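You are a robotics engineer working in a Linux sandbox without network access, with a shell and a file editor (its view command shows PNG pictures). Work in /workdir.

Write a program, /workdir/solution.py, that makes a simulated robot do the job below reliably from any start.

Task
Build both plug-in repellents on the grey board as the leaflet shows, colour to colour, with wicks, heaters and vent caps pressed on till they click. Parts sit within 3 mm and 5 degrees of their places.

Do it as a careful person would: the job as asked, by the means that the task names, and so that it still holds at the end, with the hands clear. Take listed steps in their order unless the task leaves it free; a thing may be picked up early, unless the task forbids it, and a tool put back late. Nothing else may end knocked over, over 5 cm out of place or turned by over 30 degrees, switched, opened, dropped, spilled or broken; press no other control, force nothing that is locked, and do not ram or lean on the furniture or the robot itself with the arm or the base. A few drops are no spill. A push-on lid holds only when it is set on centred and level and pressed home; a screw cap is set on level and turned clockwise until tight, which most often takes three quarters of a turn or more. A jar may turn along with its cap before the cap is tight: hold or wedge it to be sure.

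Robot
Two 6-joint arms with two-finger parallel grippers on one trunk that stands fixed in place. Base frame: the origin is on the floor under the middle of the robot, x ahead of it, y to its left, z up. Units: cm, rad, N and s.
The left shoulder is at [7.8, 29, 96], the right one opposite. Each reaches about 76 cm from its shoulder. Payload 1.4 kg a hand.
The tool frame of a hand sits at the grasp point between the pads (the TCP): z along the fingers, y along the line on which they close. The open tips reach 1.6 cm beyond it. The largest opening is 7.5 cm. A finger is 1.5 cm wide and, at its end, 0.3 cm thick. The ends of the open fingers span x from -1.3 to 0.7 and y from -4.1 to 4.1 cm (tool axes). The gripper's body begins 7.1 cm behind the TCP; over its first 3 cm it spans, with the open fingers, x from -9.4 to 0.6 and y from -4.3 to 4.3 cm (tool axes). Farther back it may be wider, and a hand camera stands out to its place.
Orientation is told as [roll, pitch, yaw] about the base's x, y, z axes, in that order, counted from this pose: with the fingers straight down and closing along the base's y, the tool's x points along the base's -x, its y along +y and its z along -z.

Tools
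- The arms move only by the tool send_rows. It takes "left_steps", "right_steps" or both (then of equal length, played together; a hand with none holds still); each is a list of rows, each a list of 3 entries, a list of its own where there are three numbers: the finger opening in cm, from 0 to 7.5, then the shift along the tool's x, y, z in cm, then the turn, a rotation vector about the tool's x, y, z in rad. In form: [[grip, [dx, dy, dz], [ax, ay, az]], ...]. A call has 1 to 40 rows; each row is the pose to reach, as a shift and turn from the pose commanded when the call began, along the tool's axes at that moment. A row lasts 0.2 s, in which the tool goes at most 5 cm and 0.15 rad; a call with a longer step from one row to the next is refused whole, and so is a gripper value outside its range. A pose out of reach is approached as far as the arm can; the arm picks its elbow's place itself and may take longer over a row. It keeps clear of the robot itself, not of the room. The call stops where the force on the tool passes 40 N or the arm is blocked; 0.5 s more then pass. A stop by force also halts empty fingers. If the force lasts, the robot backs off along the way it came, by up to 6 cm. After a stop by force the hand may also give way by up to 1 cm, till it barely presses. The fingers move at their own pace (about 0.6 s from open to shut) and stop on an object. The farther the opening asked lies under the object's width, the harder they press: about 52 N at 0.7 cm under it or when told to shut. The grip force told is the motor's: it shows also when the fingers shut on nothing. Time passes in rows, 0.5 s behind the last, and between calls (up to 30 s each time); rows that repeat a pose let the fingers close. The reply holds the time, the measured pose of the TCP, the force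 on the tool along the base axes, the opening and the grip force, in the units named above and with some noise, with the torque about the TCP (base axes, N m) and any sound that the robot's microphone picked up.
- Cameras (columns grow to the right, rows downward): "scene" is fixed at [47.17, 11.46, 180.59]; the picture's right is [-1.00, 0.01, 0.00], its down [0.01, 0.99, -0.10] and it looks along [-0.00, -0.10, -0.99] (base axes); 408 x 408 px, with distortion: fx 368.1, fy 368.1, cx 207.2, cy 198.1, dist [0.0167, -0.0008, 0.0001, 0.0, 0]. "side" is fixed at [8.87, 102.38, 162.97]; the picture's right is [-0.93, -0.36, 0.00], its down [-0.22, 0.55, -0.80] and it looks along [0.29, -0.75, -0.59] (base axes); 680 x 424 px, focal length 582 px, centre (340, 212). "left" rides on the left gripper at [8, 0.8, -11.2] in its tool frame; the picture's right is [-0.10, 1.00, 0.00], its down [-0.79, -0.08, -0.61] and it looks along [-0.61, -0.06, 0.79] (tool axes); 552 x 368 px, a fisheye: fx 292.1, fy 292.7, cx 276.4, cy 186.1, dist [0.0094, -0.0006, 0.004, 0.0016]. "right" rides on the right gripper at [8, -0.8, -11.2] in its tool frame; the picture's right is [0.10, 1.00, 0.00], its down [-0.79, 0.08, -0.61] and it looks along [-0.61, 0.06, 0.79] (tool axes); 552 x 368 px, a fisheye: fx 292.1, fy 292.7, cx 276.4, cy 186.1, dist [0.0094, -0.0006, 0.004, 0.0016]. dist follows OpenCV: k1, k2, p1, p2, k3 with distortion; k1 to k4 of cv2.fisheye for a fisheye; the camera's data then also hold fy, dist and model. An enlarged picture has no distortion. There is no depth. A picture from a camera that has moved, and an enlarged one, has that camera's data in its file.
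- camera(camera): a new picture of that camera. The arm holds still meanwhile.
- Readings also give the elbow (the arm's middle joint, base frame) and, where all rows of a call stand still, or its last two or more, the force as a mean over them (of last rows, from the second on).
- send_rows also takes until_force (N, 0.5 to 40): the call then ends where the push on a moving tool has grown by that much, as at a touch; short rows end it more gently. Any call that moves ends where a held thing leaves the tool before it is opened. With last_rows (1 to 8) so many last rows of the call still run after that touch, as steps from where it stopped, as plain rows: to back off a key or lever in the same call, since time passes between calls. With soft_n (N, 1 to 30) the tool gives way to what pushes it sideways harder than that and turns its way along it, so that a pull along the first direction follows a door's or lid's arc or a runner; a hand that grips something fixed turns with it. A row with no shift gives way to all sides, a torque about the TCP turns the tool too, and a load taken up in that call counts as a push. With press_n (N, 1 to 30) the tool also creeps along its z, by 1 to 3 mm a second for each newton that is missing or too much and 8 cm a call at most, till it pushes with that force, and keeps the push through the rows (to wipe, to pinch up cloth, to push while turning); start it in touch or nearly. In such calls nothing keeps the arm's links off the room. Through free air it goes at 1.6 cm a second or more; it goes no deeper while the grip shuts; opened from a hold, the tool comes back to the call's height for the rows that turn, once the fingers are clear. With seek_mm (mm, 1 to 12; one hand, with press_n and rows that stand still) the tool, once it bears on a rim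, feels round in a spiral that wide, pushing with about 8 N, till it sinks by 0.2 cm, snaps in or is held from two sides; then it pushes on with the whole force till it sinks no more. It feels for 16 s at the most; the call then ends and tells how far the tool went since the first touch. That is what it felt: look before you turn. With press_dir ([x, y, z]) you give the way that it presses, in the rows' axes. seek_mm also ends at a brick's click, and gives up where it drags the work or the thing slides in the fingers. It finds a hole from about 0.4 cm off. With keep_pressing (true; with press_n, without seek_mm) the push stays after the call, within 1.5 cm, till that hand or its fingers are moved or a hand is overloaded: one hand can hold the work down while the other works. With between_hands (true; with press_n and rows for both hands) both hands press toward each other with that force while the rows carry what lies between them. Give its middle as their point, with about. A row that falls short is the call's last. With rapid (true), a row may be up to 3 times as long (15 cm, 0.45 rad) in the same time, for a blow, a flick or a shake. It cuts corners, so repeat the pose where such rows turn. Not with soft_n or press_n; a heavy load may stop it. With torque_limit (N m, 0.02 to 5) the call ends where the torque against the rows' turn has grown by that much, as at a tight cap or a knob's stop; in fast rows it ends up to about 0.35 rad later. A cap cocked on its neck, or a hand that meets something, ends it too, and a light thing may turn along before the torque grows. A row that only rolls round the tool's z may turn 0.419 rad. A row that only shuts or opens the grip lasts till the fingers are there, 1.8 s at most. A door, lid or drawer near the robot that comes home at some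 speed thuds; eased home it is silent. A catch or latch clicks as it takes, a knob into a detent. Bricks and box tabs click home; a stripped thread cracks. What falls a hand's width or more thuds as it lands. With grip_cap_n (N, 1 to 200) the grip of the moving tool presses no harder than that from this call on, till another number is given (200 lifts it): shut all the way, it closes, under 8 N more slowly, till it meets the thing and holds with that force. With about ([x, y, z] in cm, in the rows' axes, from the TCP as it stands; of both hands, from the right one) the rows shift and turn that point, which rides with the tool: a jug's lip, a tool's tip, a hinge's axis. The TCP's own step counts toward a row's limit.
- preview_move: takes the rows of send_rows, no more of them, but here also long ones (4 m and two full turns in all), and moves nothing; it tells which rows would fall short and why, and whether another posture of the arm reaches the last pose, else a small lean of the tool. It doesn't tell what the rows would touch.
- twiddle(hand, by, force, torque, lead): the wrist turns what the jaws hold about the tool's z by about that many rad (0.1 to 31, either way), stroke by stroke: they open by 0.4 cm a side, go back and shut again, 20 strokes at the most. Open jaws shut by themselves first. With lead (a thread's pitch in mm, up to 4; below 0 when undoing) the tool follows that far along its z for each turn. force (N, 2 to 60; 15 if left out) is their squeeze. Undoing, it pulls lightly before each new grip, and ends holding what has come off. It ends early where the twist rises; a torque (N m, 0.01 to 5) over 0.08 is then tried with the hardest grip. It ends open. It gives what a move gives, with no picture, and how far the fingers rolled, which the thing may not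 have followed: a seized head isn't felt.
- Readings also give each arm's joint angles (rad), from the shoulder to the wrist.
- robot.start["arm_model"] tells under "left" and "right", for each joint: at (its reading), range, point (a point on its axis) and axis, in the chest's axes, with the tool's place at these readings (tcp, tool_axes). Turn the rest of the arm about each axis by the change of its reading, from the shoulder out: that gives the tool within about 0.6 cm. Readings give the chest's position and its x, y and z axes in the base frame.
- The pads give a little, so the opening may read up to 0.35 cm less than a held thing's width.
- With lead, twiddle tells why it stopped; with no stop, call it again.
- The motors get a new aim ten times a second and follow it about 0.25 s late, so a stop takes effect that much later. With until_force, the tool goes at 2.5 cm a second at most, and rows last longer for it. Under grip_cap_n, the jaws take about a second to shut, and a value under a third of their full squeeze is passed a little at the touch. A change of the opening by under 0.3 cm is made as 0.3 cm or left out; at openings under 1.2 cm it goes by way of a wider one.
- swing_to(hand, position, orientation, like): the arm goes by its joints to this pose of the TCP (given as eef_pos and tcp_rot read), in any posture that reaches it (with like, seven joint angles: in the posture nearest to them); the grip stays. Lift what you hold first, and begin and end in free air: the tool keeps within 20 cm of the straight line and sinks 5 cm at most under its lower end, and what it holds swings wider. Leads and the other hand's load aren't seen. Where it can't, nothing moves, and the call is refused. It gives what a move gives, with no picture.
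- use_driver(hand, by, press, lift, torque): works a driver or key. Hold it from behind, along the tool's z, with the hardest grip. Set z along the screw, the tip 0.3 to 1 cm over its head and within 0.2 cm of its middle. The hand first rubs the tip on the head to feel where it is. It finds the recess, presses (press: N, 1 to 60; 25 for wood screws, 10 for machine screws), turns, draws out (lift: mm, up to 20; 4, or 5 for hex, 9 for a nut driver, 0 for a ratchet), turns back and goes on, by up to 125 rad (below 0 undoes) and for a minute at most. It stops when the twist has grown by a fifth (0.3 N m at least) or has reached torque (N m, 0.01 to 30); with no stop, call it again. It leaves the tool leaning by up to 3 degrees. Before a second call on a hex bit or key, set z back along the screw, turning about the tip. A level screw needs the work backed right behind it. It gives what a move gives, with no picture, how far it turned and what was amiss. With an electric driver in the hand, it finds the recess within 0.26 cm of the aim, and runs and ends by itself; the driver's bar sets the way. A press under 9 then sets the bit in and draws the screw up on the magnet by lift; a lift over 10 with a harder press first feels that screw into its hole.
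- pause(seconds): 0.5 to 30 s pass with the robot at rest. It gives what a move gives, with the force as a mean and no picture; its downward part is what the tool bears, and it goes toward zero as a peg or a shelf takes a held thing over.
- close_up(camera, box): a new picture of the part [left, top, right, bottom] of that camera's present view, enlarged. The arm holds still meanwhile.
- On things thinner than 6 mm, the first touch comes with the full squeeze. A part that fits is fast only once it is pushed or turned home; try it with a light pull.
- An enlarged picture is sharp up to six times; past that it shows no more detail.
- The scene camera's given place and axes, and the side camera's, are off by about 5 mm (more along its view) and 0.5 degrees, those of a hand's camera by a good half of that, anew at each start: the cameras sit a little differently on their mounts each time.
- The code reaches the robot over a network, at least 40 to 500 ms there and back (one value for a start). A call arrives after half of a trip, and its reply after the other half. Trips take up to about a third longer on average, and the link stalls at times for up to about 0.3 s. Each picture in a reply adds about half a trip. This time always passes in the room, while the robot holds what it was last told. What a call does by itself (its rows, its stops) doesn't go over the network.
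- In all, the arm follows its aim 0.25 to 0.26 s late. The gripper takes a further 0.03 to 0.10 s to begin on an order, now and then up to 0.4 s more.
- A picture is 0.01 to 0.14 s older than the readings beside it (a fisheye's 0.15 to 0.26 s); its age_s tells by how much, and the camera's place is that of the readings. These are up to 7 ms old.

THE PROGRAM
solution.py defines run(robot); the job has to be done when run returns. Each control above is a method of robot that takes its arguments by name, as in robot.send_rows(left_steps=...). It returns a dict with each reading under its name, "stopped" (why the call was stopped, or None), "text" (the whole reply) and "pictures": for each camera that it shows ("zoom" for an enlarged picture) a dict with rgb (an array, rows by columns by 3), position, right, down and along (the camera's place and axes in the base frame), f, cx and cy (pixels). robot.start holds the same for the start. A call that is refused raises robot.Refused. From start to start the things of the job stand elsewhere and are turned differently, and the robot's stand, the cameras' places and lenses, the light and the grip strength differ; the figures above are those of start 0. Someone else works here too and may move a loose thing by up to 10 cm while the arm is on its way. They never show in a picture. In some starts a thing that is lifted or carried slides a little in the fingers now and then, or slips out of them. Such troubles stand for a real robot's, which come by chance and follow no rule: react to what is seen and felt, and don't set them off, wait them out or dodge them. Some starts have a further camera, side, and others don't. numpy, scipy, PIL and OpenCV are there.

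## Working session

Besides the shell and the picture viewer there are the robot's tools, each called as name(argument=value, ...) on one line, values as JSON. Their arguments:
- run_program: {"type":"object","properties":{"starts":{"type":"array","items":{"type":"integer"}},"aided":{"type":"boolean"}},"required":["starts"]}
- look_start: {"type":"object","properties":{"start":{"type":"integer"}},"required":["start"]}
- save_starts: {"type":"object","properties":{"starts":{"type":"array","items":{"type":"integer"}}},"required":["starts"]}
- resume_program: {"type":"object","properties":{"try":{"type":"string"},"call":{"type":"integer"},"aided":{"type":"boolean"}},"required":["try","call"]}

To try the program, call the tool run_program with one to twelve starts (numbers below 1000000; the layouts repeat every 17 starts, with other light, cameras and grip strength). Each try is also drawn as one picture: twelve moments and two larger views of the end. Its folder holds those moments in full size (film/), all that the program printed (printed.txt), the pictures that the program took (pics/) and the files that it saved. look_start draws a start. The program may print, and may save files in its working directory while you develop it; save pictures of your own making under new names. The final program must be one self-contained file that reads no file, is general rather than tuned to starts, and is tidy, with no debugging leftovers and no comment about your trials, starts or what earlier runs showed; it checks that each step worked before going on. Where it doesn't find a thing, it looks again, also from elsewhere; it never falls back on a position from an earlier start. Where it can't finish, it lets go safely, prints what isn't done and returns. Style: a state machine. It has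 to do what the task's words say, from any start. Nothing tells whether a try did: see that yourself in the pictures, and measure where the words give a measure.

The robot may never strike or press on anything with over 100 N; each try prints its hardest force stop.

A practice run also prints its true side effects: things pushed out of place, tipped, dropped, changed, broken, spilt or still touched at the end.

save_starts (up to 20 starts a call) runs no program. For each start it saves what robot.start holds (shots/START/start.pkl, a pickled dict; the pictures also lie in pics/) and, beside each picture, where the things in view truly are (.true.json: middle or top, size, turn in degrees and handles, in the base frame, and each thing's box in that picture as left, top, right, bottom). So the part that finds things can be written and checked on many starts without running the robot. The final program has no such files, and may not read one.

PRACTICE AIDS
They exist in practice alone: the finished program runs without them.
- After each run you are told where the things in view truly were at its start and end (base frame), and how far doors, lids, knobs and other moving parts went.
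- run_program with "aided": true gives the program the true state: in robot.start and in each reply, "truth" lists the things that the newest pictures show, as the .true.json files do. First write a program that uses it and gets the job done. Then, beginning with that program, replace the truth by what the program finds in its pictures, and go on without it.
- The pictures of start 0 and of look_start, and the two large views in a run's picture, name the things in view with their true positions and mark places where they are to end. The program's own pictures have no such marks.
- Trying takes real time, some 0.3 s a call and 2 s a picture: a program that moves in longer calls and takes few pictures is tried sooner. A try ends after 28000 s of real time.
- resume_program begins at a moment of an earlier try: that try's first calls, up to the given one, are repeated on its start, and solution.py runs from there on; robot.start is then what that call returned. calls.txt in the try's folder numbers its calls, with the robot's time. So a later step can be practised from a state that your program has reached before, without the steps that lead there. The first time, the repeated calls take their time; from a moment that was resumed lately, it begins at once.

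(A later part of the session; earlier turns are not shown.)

View /workdir/v/a.png

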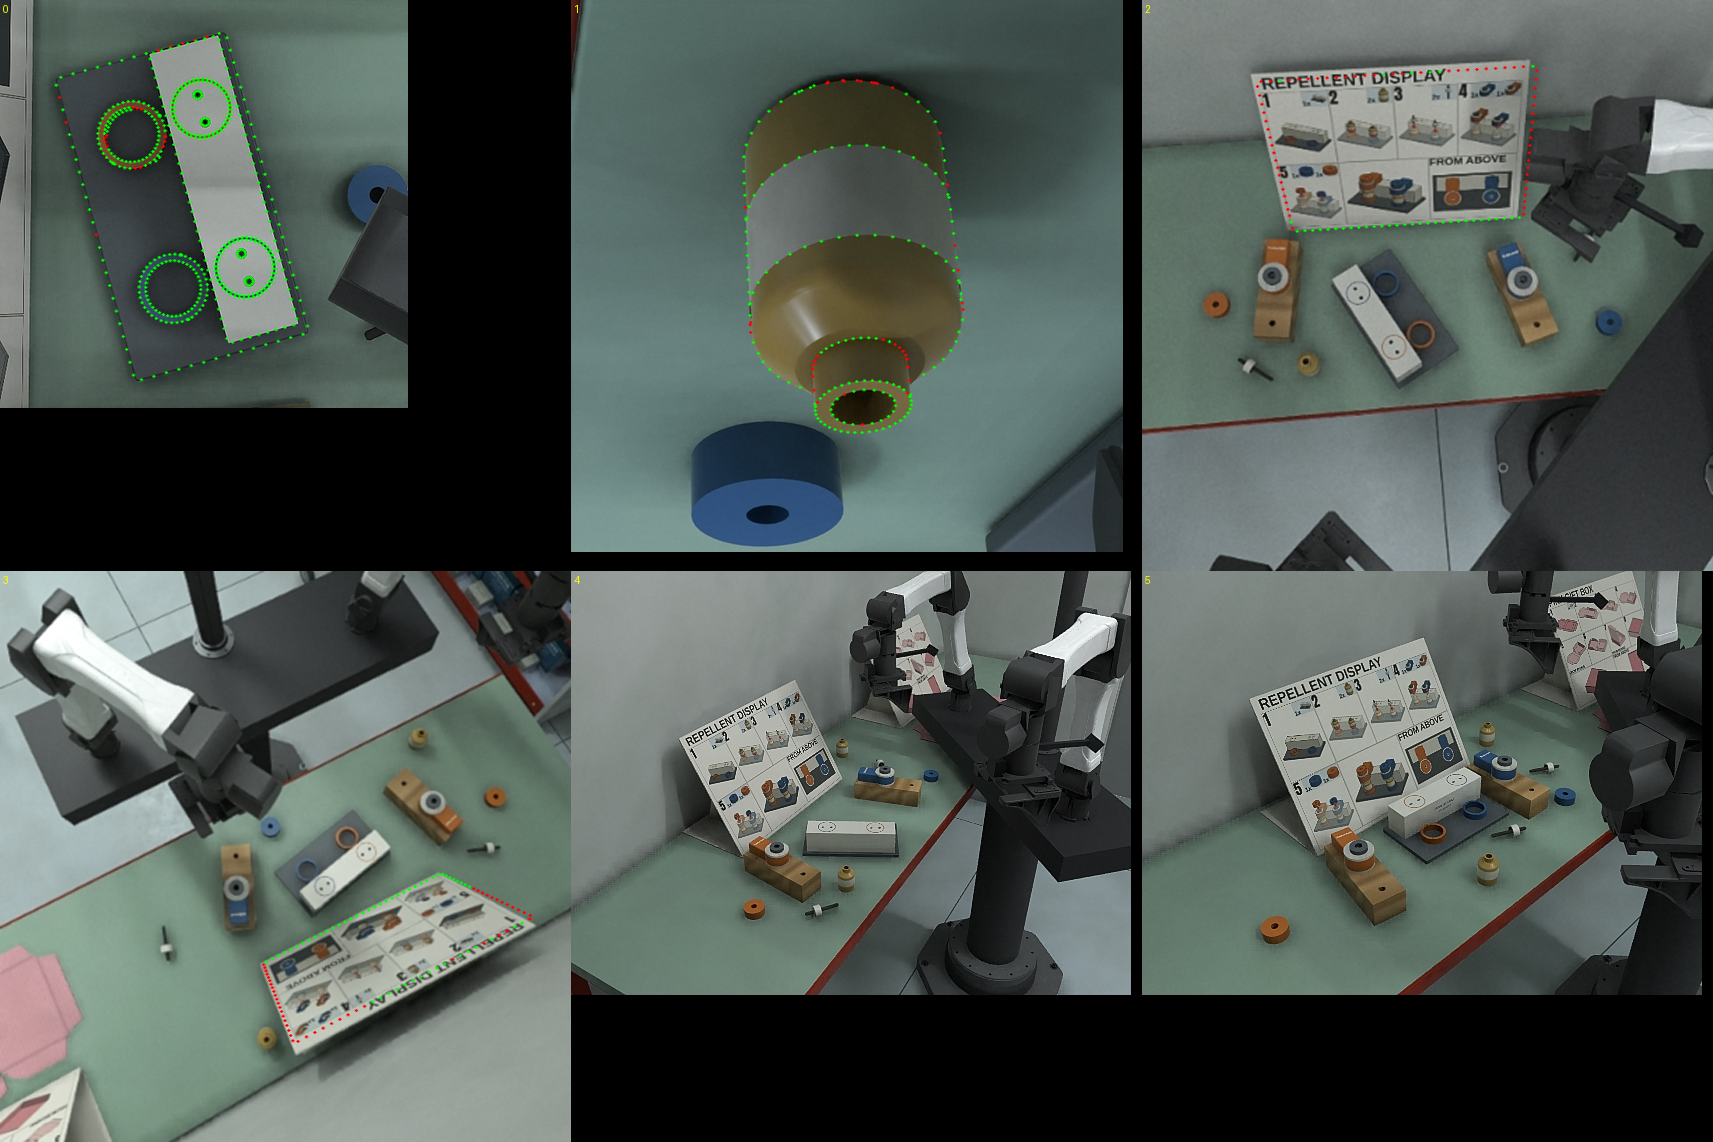

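```bash
cd /workdir && ls && ls src runs && cat src/a_base.py src/b_shape.py src/c_view.py
```

```text
ba.py
dv.py
mont.py
pics
pm.py
runs
shots
solution.py
src
start0
t1.py
t2.py
t3.py
t4.py
t5.py
t6.py
tr.py
v
x1.py
x2.py
x3.py
runs:
002_start0
003_start10
004_start0
006_start1
006_start18
006_start35
007_start1
008_start1
008_start18

src:
a_base.py
b_shape.py
c_view.py
import math
import cv2
import numpy as np
from scipy.spatial import ConvexHull
from scipy.spatial.transform import Rotation

X, Y, Z = np.eye(3)
HANDS = ("left", "right")


# ---------------------------------------------------------------- rigid poses

def turn(vector):
    return cv2.Rodrigues(np.asarray(vector, float))[0]


def turn_of(matrix):
    return Rotation.from_matrix(matrix[:3, :3]).as_rotvec()


def pose(position=(0, 0, 0), axes=None):
    out = np.eye(4)
    out[:3, 3] = position
    if axes is not None:
        out[:3, :3] = axes
    return out


def spin(vector):
    return pose(axes=turn(vector))


def inv(frame):
    return pose(-frame[:3, :3].T @ frame[:3, 3], frame[:3, :3].T)


def apply(frame, points):
    return np.asarray(points, float) @ frame[:3, :3].T + frame[:3, 3]


def unit(vector):
    vector = np.asarray(vector, float)
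    return vector / np.maximum(np.linalg.norm(vector, axis=-1, keepdims=True), 1e-12)


def shifted(frame, shift):
    return pose(frame[:3, 3] + shift, frame[:3, :3])


def hand_axes(heading, tilt):
    """Tool axes with the fingers leaning from straight down towards the heading, away from the camera."""
    return turn(Z * heading) @ turn(-Y * tilt) @ np.diag([-1.0, 1.0, -1.0])


# ---------------------------------------------------------------- arm kinematics

BASE = {"left": np.array([6.0, 30.0, 96.0]), "right": np.array([6.0, -30.0, 96.0])}
SIGN = {"left": -1.0, "right": 1.0}
SHOULDER, UPPER, FORE, FORE_BEND, WRIST = 2.0, 26.4, 25.224, 0.2402, 7.38
WRIST_IN_TOOL = np.array([-4.39, 0.0, -16.65])
LOW = np.array([-2.58, -1.535, 0.24, -1.535, -1.535, -2.059])
HIGH = np.array([2.58, 2.059, 3.054, 1.535, 1.535, 2.059])


def forward(hand, q):
    """Tool pose for the joint angles: heading, shoulder, elbow, wrist pitch, wrist yaw, roll."""
    axes = turn(Z * q[0])
    bend = q[1] + q[2] - FORE_BEND
    pitch = q[1] + q[2] + q[3]
    reach = SHOULDER + UPPER * math.sin(q[1]) + FORE * math.sin(bend) + WRIST * math.sin(pitch)
    rise = UPPER * math.cos(q[1]) + FORE * math.cos(bend) + WRIST * math.cos(pitch)
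    wrist = BASE[hand] + axes @ [reach, 0.0, rise]
    axes = axes @ turn(Y * pitch) @ turn(X * q[4]) @ turn(Z * q[5])
    return pose(wrist - axes @ WRIST_IN_TOOL, axes)


def inverse(hand, tools):
    """Joint angles for one or many tool poses, and how far (rad) they stay from the arm's limits."""
    axes = tools[..., :3, :3]
    wrist = tools[..., :3, 3] + axes @ WRIST_IN_TOOL - BASE[hand]
    heading = np.arctan2(wrist[..., 1], wrist[..., 0])
    cos, sin = np.cos(heading), np.sin(heading)
    ahead = cos[..., None] * axes[..., 0, :] + sin[..., None] * axes[..., 1, :]
    aside = -sin[..., None] * axes[..., 0, :] + cos[..., None] * axes[..., 1, :]
    pitch = np.mod(np.arctan2(ahead[..., 2], axes[..., 2, 2]) + 0.8, 2 * np.pi) - 0.8
    yaw = -np.arcsin(np.clip(aside[..., 2], -1, 1))
    roll = np.arctan2(aside[..., 0], aside[..., 1])
    reach = np.hypot(wrist[..., 0], wrist[..., 1]) - SHOULDER - WRIST * np.sin(pitch)
    rise = wrist[..., 2] - WRIST * np.cos(pitch)
    span = np.hypot(reach, rise)
    bend = np.arccos(np.clip((span ** 2 - UPPER ** 2 - FORE ** 2) / (2 * UPPER * FORE), -1, 1))
    shoulder = np.arctan2(reach, rise) - np.arctan2(FORE * np.sin(bend), UPPER + FORE * np.cos(bend))
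    elbow = bend + FORE_BEND
    q = np.stack([heading, shoulder, elbow, pitch - shoulder - elbow, yaw, roll], -1)
    room = np.minimum(q - LOW, HIGH - q)
    room[..., 2] = np.minimum((UPPER + FORE - span) / 10.0, HIGH[2] - elbow)
    room[..., 4] -= 0.15
    return q, room.min(-1)


def tool_pose(reply, hand):
    axes = Rotation.from_euler("xyz", reply[hand + "_tcp_rot"]).as_matrix() @ np.diag([-1.0, 1.0, -1.0])
    return pose(reply[hand + "_eef_pos"], axes)


# ---------------------------------------------------------------- shapes that can be ray-cast and outlined

PALETTE = {"table": (105, 135, 115), "white": (172, 176, 174), "plate": (62, 70, 78), "grey": (72, 80, 86),
           "black": (33, 34, 33), "orange": (150, 85, 38), "blue": (44, 78, 118), "amber": (130, 108, 52),
           "wood": (135, 103, 62), "steel": (130, 130, 130), "hole": (22, 22, 22), "unknown": (100, 105, 105)}
PAINT = {name: index for index, name in enumerate(PALETTE)}
TONES = np.log(np.array(list(PALETTE.values()), float) + 8.0)
CORNERS = np.array([[x, y, z] for x in (0, 1) for y in (0, 1) for z in (0, 1)])


class Shape:
    """A rigid model made of turned profiles and convex blocks, in its own frame (cm)."""

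    def __init__(self):
        self.cones = np.zeros((0, 8))
        self.blocks = []
        self.marks = np.zeros((0, 7))

    def lathe(self, profile, centre=(0.0, 0.0), samples=40):
        """Profile rows are (radius, height, paint up to the next row, trust in the circle at this row)."""
        angle = np.arange(samples) * 2 * np.pi / samples
        out = np.stack([np.cos(angle), np.sin(angle), 0 * angle], 1)
        for (r0, z0, paint, trust), following in zip(profile, profile[1:] + [None]):
            if following:
                self.cones = np.vstack([self.cones, [*centre, r0, z0, *following[:2], PAINT[paint], 1.0]])
            if trust:
                ring = np.c_[out * r0 + [*centre, z0], np.cross(Z, out), np.full(samples, trust)]
                self.marks = np.vstack([self.marks, ring[::1 if r0 > 0.7 else 2 if r0 > 0.35 else 4]])
        return self

    def line(self, start, end, trust, samples):
        start, end = np.asarray(start, float), np.asarray(end, float)
        part = (np.arange(samples)[:, None] + 0.5) / samples
        rows = np.c_[start + part * (end - start), np.tile([*unit(end - start), trust], (samples, 1))]
        self.marks = np.vstack([self.marks, rows])
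        return self

    def block(self, points, paint):
        """The convex hull of the points."""
        planes = np.unique(ConvexHull(points).equations.round(5), axis=0)
        self.blocks.append((planes, PAINT[paint], np.asarray(points, float)))
        return self

    def box(self, low, high, paint, trust=1.0, samples=(12, 12, 4)):
        points = np.asarray(low) + CORNERS * (np.asarray(high) - low)
        for index, corner in enumerate(CORNERS):
            for axis in np.flatnonzero(corner == 0):
                self.line(points[index], points[index + (4, 2, 1)[axis]], trust, samples[axis])
        return self.block(points, paint)

    def outline(self, eye):
        """Edge samples (point, tangent, trust), with the silhouettes of the turned faces seen from eye."""
        cx, cy, r0, z0, r1, z1 = self.cones[np.abs(self.cones[:, 3] - self.cones[:, 5]) > 0.25, :6].T
        away = np.hypot(eye[0] - cx, eye[1] - cy)
        ratio = (r0 + (r1 - r0) / (z1 - z0) * (eye[2] - z0)) / np.maximum(away, 1e-6)
        rows = [self.marks]
        for side in (-1, 1):
            angle = np.arctan2(eye[1] - cy, eye[0] - cx) + side * np.arccos(np.clip(ratio, -1, 1))
            start = np.stack([cx + r0 * np.cos(angle), cy + r0 * np.sin(angle), z0], 1)
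            end = np.stack([cx + r1 * np.cos(angle), cy + r1 * np.sin(angle), z1], 1)
            count = np.clip(np.round(np.abs(z1 - z0) * 4), 2, 14).astype(int)
            which = np.repeat(np.arange(len(count)), count)
            part = ((np.arange(len(which)) - (np.cumsum(count) - count)[which] + 0.5) / count[which])[:, None]
            rows.append(np.c_[(start[which] + part * (end - start)[which]), unit(end - start)[which],
                              np.abs(ratio[which]) < 1])
        return np.vstack(rows)

    def cast(self, eye, rays):
        """Depth, paint and normal of the first face that each unit ray from eye meets."""
        depth, paint, normal = np.full(len(rays), np.inf), np.zeros(len(rays), int), np.zeros((len(rays), 3))
        dx, dy, dz = rays.T[:, :, None]
        with np.errstate(divide="ignore", invalid="ignore"):
            if len(self.cones):
                cx, cy, r0, z0, r1, z1, paints, _ = self.cones.T
                ox, oy, oz = eye[0] - cx, eye[1] - cy, eye[2] - z0
                flat = np.abs(z1 - z0) < 1e-6
                slope = np.where(flat, 0.0, (r1 - r0) / (z1 - z0))
                a = dx ** 2 + dy ** 2 - (slope * dz) ** 2
                b = ox * dx + oy * dy - (r0 + slope * oz) * slope * dz
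                root = np.sqrt(b ** 2 - a * (ox ** 2 + oy ** 2 - (r0 + slope * oz) ** 2))
                hits = -oz / dz
                radius = np.hypot(ox + hits * dx, oy + hits * dy)
                hits = np.where(flat & (hits > 0) & ((radius - r0) * (radius - r1) <= 0), hits, np.inf)
                for t in ((-b - root) / a, (-b + root) / a):
                    z = oz + t * dz
                    hits = np.where(~flat & (t > 0) & (z * (z - z1 + z0) <= 0) & (t < hits), t, hits)
                first = hits.argmin(1)
                depth, paint = hits.min(1), paints[first].astype(int)
                out = (eye + np.minimum(depth, 1e3)[:, None] * rays)[:, :2] - self.cones[first, :2]
                normal = np.where(flat[first, None], Z, unit(np.c_[unit(out), -slope[first]]))
            for planes, colour, _ in self.blocks:
                speed = rays @ planes[:, :3].T
                t = -(planes[:, :3] @ eye + planes[:, 3]) / speed
                enter = np.where(speed < 0, t, -np.inf)
                near = enter.max(1)
                hit = (near < np.where(speed >= 0, t, np.inf).min(1)) & (near > 0) & (near < depth)
                depth[hit], paint[hit], normal[hit] = near[hit], colour, planes[enter.argmax(1)[hit], :3]
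        return depth, paint, normal * -np.sign((normal * rays).sum(1))[:, None]


# ---------------------------------------------------------------- fitting shapes to pictures

TABLE_Z = 74.0


class View:
    """An undistorted picture with the camera's pose (x right, y down, z along the view)."""

    def __init__(self, picture, camera=None):
        axes = np.array([picture["right"], picture["down"], picture["along"]], float).T
        self.camera = pose(picture["position"], Rotation.from_matrix(axes).as_matrix()) if camera is None else camera
        self.f = float(picture["f"])
        self.centre = np.array([picture["cx"], picture["cy"]], float) - 0.5
        self.rgb = np.asarray(picture["rgb"], np.float32)
        self.size = np.array(self.rgb.shape[1::-1])
        self.blurred = {}

    def smooth(self, sigma):
        sigma = round(sigma, 1)
        if sigma not in self.blurred:
            self.blurred[sigma] = cv2.GaussianBlur(self.rgb, (0, 0), sigma)
        return self.blurred[sigma]

    def project(self, points):
        local = apply(inv(self.camera), points)
        return local[..., :2] / np.maximum(local[..., 2:], 0.1) * self.f + self.centre

    def rays(self, pixels):
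        flat = (np.asarray(pixels, float) - self.centre) / self.f
        return unit(np.concatenate([flat, np.ones_like(flat[..., :1])], -1)) @ self.camera[:3, :3].T

    def on_level(self, pixels, height):
        rays = self.rays(pixels)
        return self.camera[:3, 3] + rays * (height - self.camera[2, 3]) / np.minimum(rays[..., 2:], -1e-3)

    def inside(self, pixels, margin=2):
        return ((pixels >= margin) & (pixels <= self.size - 1 - margin)).all(-1)

    def cast(self, bodies, pixels):
        """What a list of (shape, pose) shows at these pixels: depth, paint, normal."""
        eye, rays = self.camera[:3, 3], self.rays(pixels)
        depth, paint = np.full(len(rays), np.inf), np.full(len(rays), PAINT["table"])
        normal = np.tile(Z, (len(rays), 1))
        for shape, frame in bodies:
            d, p, n = shape.cast(apply(inv(frame), eye), rays @ frame[:3, :3])
            hit = d < depth
            depth[hit], paint[hit], normal[hit] = d[hit], p[hit], n[hit] @ frame[:3, :3].T
        return depth, paint, normal


def sample(image, pixels):
    pixels = pixels.astype(np.float32)
    return cv2.remap(image, pixels[..., 0], pixels[..., 1], cv2.INTER_LINEAR, borderMode=cv2.BORDER_REPLICATE)


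class Edges:
    """The visible edge samples of a posed shape, with the change of colour to expect across each."""

    def __init__(self, view, shape, frame, others=(), gap=1.2):
        eye = view.camera[:3, 3]
        rows = shape.outline(apply(inv(frame), eye))
        points = apply(frame, rows[:, :3])
        pixels = view.project(points)
        index = np.flatnonzero((rows[:, 6] > 0) & view.inside(pixels, 3))
        points, pixels = points[index], pixels[index]
        across = unit(view.project(points + 0.01 * rows[index, 3:6] @ frame[:3, :3].T) - pixels)[:, ::-1] * [1, -1]
        sides = np.r_[pixels - gap * across, pixels + gap * across]
        depth, paint, normal = view.cast([(shape, frame), *others], sides)
        depth, paint, normal = depth.reshape(2, -1), paint.reshape(2, -1), normal.reshape(2, -1, 3)
        distance = np.linalg.norm(points - eye, axis=1)
        slack = 0.12 + np.sqrt(5 * gap * distance / view.f)
        free = view.cast([(shape, frame), *others], pixels)[0] > distance - 0.08
        seen = free & (np.abs(depth.min(0) - distance) < slack)
        step = (paint[0] != paint[1]) | ((normal[0] * normal[1]).sum(1) < 0.8)
        shade = 0.22 * np.clip(normal[..., 2] - 1, -2.0, 0)
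        change = TONES[paint[1]] - TONES[paint[0]] + (shade[1] - shade[0])[:, None]
        keep = seen & step
        self.index, self.local = index[keep], rows[index[keep], :3]
        self.pixels, self.across, self.change = pixels[keep], across[keep], change[keep]
        self.plain = (paint[0] == paint[1])[keep]
        self.vague = (paint == PAINT["unknown"]).any(0)[keep]
        self.trust = rows[index[keep], 6] * np.where(self.plain, 0.6, 1.0)

    def __len__(self):
        return len(self.index)

    def agreement(self, change):
        """How well (0..1) changes of log colour, one row of them per sample, fit the expected ones."""
        light, wanted = change.mean(-1), self.change.mean(-1)[:, None]
        hue, wanted_hue = change - light[..., None], (self.change - wanted)[:, None]
        size = np.linalg.norm(wanted_hue, axis=-1)
        along = (hue * wanted_hue).sum(-1) / np.maximum(size, 1e-6) ** 2
        stray = np.linalg.norm(hue - np.clip(along, 0, 1.4)[..., None] * wanted_hue, axis=-1)
        by_hue = np.clip(along / 0.5, -1, 1) * np.minimum(size / 0.2, 1)
        signed = np.clip(light * np.sign(wanted) / np.maximum(0.45 * np.abs(wanted), 0.1), -1, 1)
        sure = np.clip(np.abs(wanted) / 0.5, 0, 1)
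        by_light = sure * signed + (1 - sure) * np.minimum(np.abs(light) / 0.15, 0.8)
        share = np.minimum(size / 0.3, 0.85)
        fit = np.clip(share * by_hue + (1 - share) * by_light, 0, 1)
        fit /= 1 + (stray / (0.12 + 0.3 * size + 0.15 * np.abs(light))) ** 4
        return np.where(self.vague[:, None], np.minimum(np.linalg.norm(change, axis=-1) / 0.4, 0.6), fit)


def slide(view, shape, frame, others, reach, grain):
    """Slides the outline over the picture by up to reach (cm); gives the best score and pose.

    grain (cm) is the step of the search, and about as much as the outline may be wrong in shape."""
    edges = Edges(view, shape, frame, others)
    if len(edges) < 12:
        return 0.0, frame
    middle = apply(frame, edges.local.mean(0))
    scale = view.f / apply(inv(view.camera), middle)[2]
    step = max(grain * scale, 1.0)
    count = int(np.ceil(reach * scale / step))
    shifts = step * np.stack(np.meshgrid(*[np.arange(-count, count + 1)] * 2), -1).reshape(-1, 2)
    shifts = shifts[np.linalg.norm(shifts, axis=1) <= (count + 0.5) * step]
    image = np.log(view.smooth(0.5 * step) + 8.0)
    spots, side = edges.pixels[:, None] + shifts, step * edges.across[:, None]
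    fit = edges.agreement(sample(image, spots + side) - sample(image, spots - side)) * view.inside(spots)
    scores = edges.trust @ fit / edges.trust.sum()
    best = (scores - 0.04 * (shifts ** 2).sum(1) / (reach * scale) ** 2).argmax()
    before, after = view.rays(view.project(middle) + [[0, 0], shifts[best]])
    swing = pose(view.camera[:3, 3]) @ spin(np.cross(before, after)) @ pose(-view.camera[:3, 3])
    return scores[best], swing @ frame


def find_edges(view, edges, reach):
    """For each sample, the offset (px) across the edge to the likeliest picture edge, and its likelihood."""
    step = max(reach / 10.0, 0.5)
    half = max(int(round(1.6 / step)), 1)
    offsets = step * np.arange(-int(reach / step) - half - 1, int(reach / step) + half + 2)
    along = edges.across[:, None, ::-1] * [1, -1]
    spots = edges.pixels[:, None] + offsets[:, None] * edges.across[:, None]
    image = view.smooth(max(0.7, 0.6 * step))
    profile = sum(sample(image, spots + k * along) for k in (-1.5, 0, 1.5)) / 3
    slope = np.linalg.norm(profile[:, 2:] - profile[:, :-2], axis=-1)
    slope = slope[:, half - 1:slope.shape[1] - half + 1]
    logs = np.log(profile + 8.0)
    fit = edges.agreement(logs[:, 2 * half:] - logs[:, :-2 * half])[:, 1:-1]
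    left, middle, right = slope[:, :-2], slope[:, 1:-1], slope[:, 2:]
    offsets = offsets[half + 1:-half - 1]
    fit = fit * ((middle >= left) & (middle > right)) * view.inside(spots[:, half + 1:-half - 1])
    rows = np.arange(len(fit))
    best = (fit * middle ** 0.3 * np.exp(-0.7 * (offsets / reach) ** 2)).argmax(1)
    left, middle, right = left[rows, best], middle[rows, best], right[rows, best]
    fine = 0.5 * (left - right) / np.minimum(left - 2 * middle + right, -1e-6)
    return offsets[best] + step * np.clip(fine, -1, 1), fit[rows, best]


def nudged(frame, twist, pivot):
    return pose(pivot + twist[:3]) @ spin(twist[3:]) @ pose(-pivot) @ frame


def refine(view, shape, frame, others=(), prior=None, spread=(1.0, 0.08), reaches=(0.4, 0.25, 0.15, 0.08, 0.05)):
    """Fits the pose to the picture's edges. Gives the share of the outline that fits, and the pose.

    spread holds the standard deviations about the prior pose: of position and of angle, or of all six."""
    prior = frame if prior is None else prior
    stiffness = np.diag(1.0 / np.repeat(spread, 6 // len(spread)) ** 2)
    share = 0.0
    for reach in reaches:
        edges = Edges(view, shape, frame, others)
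        if len(edges) < 12:
            return 0.0, frame
        middle = edges.local.mean(0)
        scale = view.f / apply(inv(view.camera) @ frame, middle)[2]
        reach = max(reach * scale, 2.0)
        offsets, fit = find_edges(view, edges, reach)
        targets = edges.pixels + offsets[:, None] * edges.across
        noise = max(0.12 * reach, 0.5)
        for width in (4.0, 2.5, 1.5, 1.5):
            points, pivot = apply(frame, edges.local), apply(frame, middle)
            local = apply(inv(view.camera), points)
            slope = np.c_[edges.across, -(edges.across * local[:, :2]).sum(1) / local[:, 2]] * view.f / local[:, 2:]
            slope = slope @ view.camera[:3, :3].T
            jacobian = np.c_[slope, np.cross(points - pivot, slope)]
            error = ((targets - view.project(points)) * edges.across).sum(1)
            weight = edges.trust * fit / (1 + (error / (width * noise)) ** 2) ** 2 / (3 * noise) ** 2
            back = np.r_[apply(prior, middle) - pivot, turn_of(prior @ inv(frame))]
            twist = np.linalg.solve(jacobian.T * weight @ jacobian + stiffness,
                                    jacobian.T @ (weight * error) + stiffness @ back)
            frame = nudged(frame, twist, pivot)
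        share = float(edges.trust @ (np.minimum(fit / 0.6, 1) * (np.abs(error) < 1.2 + 0.012 * scale)) / edges.trust.sum())
    return share, frame
```

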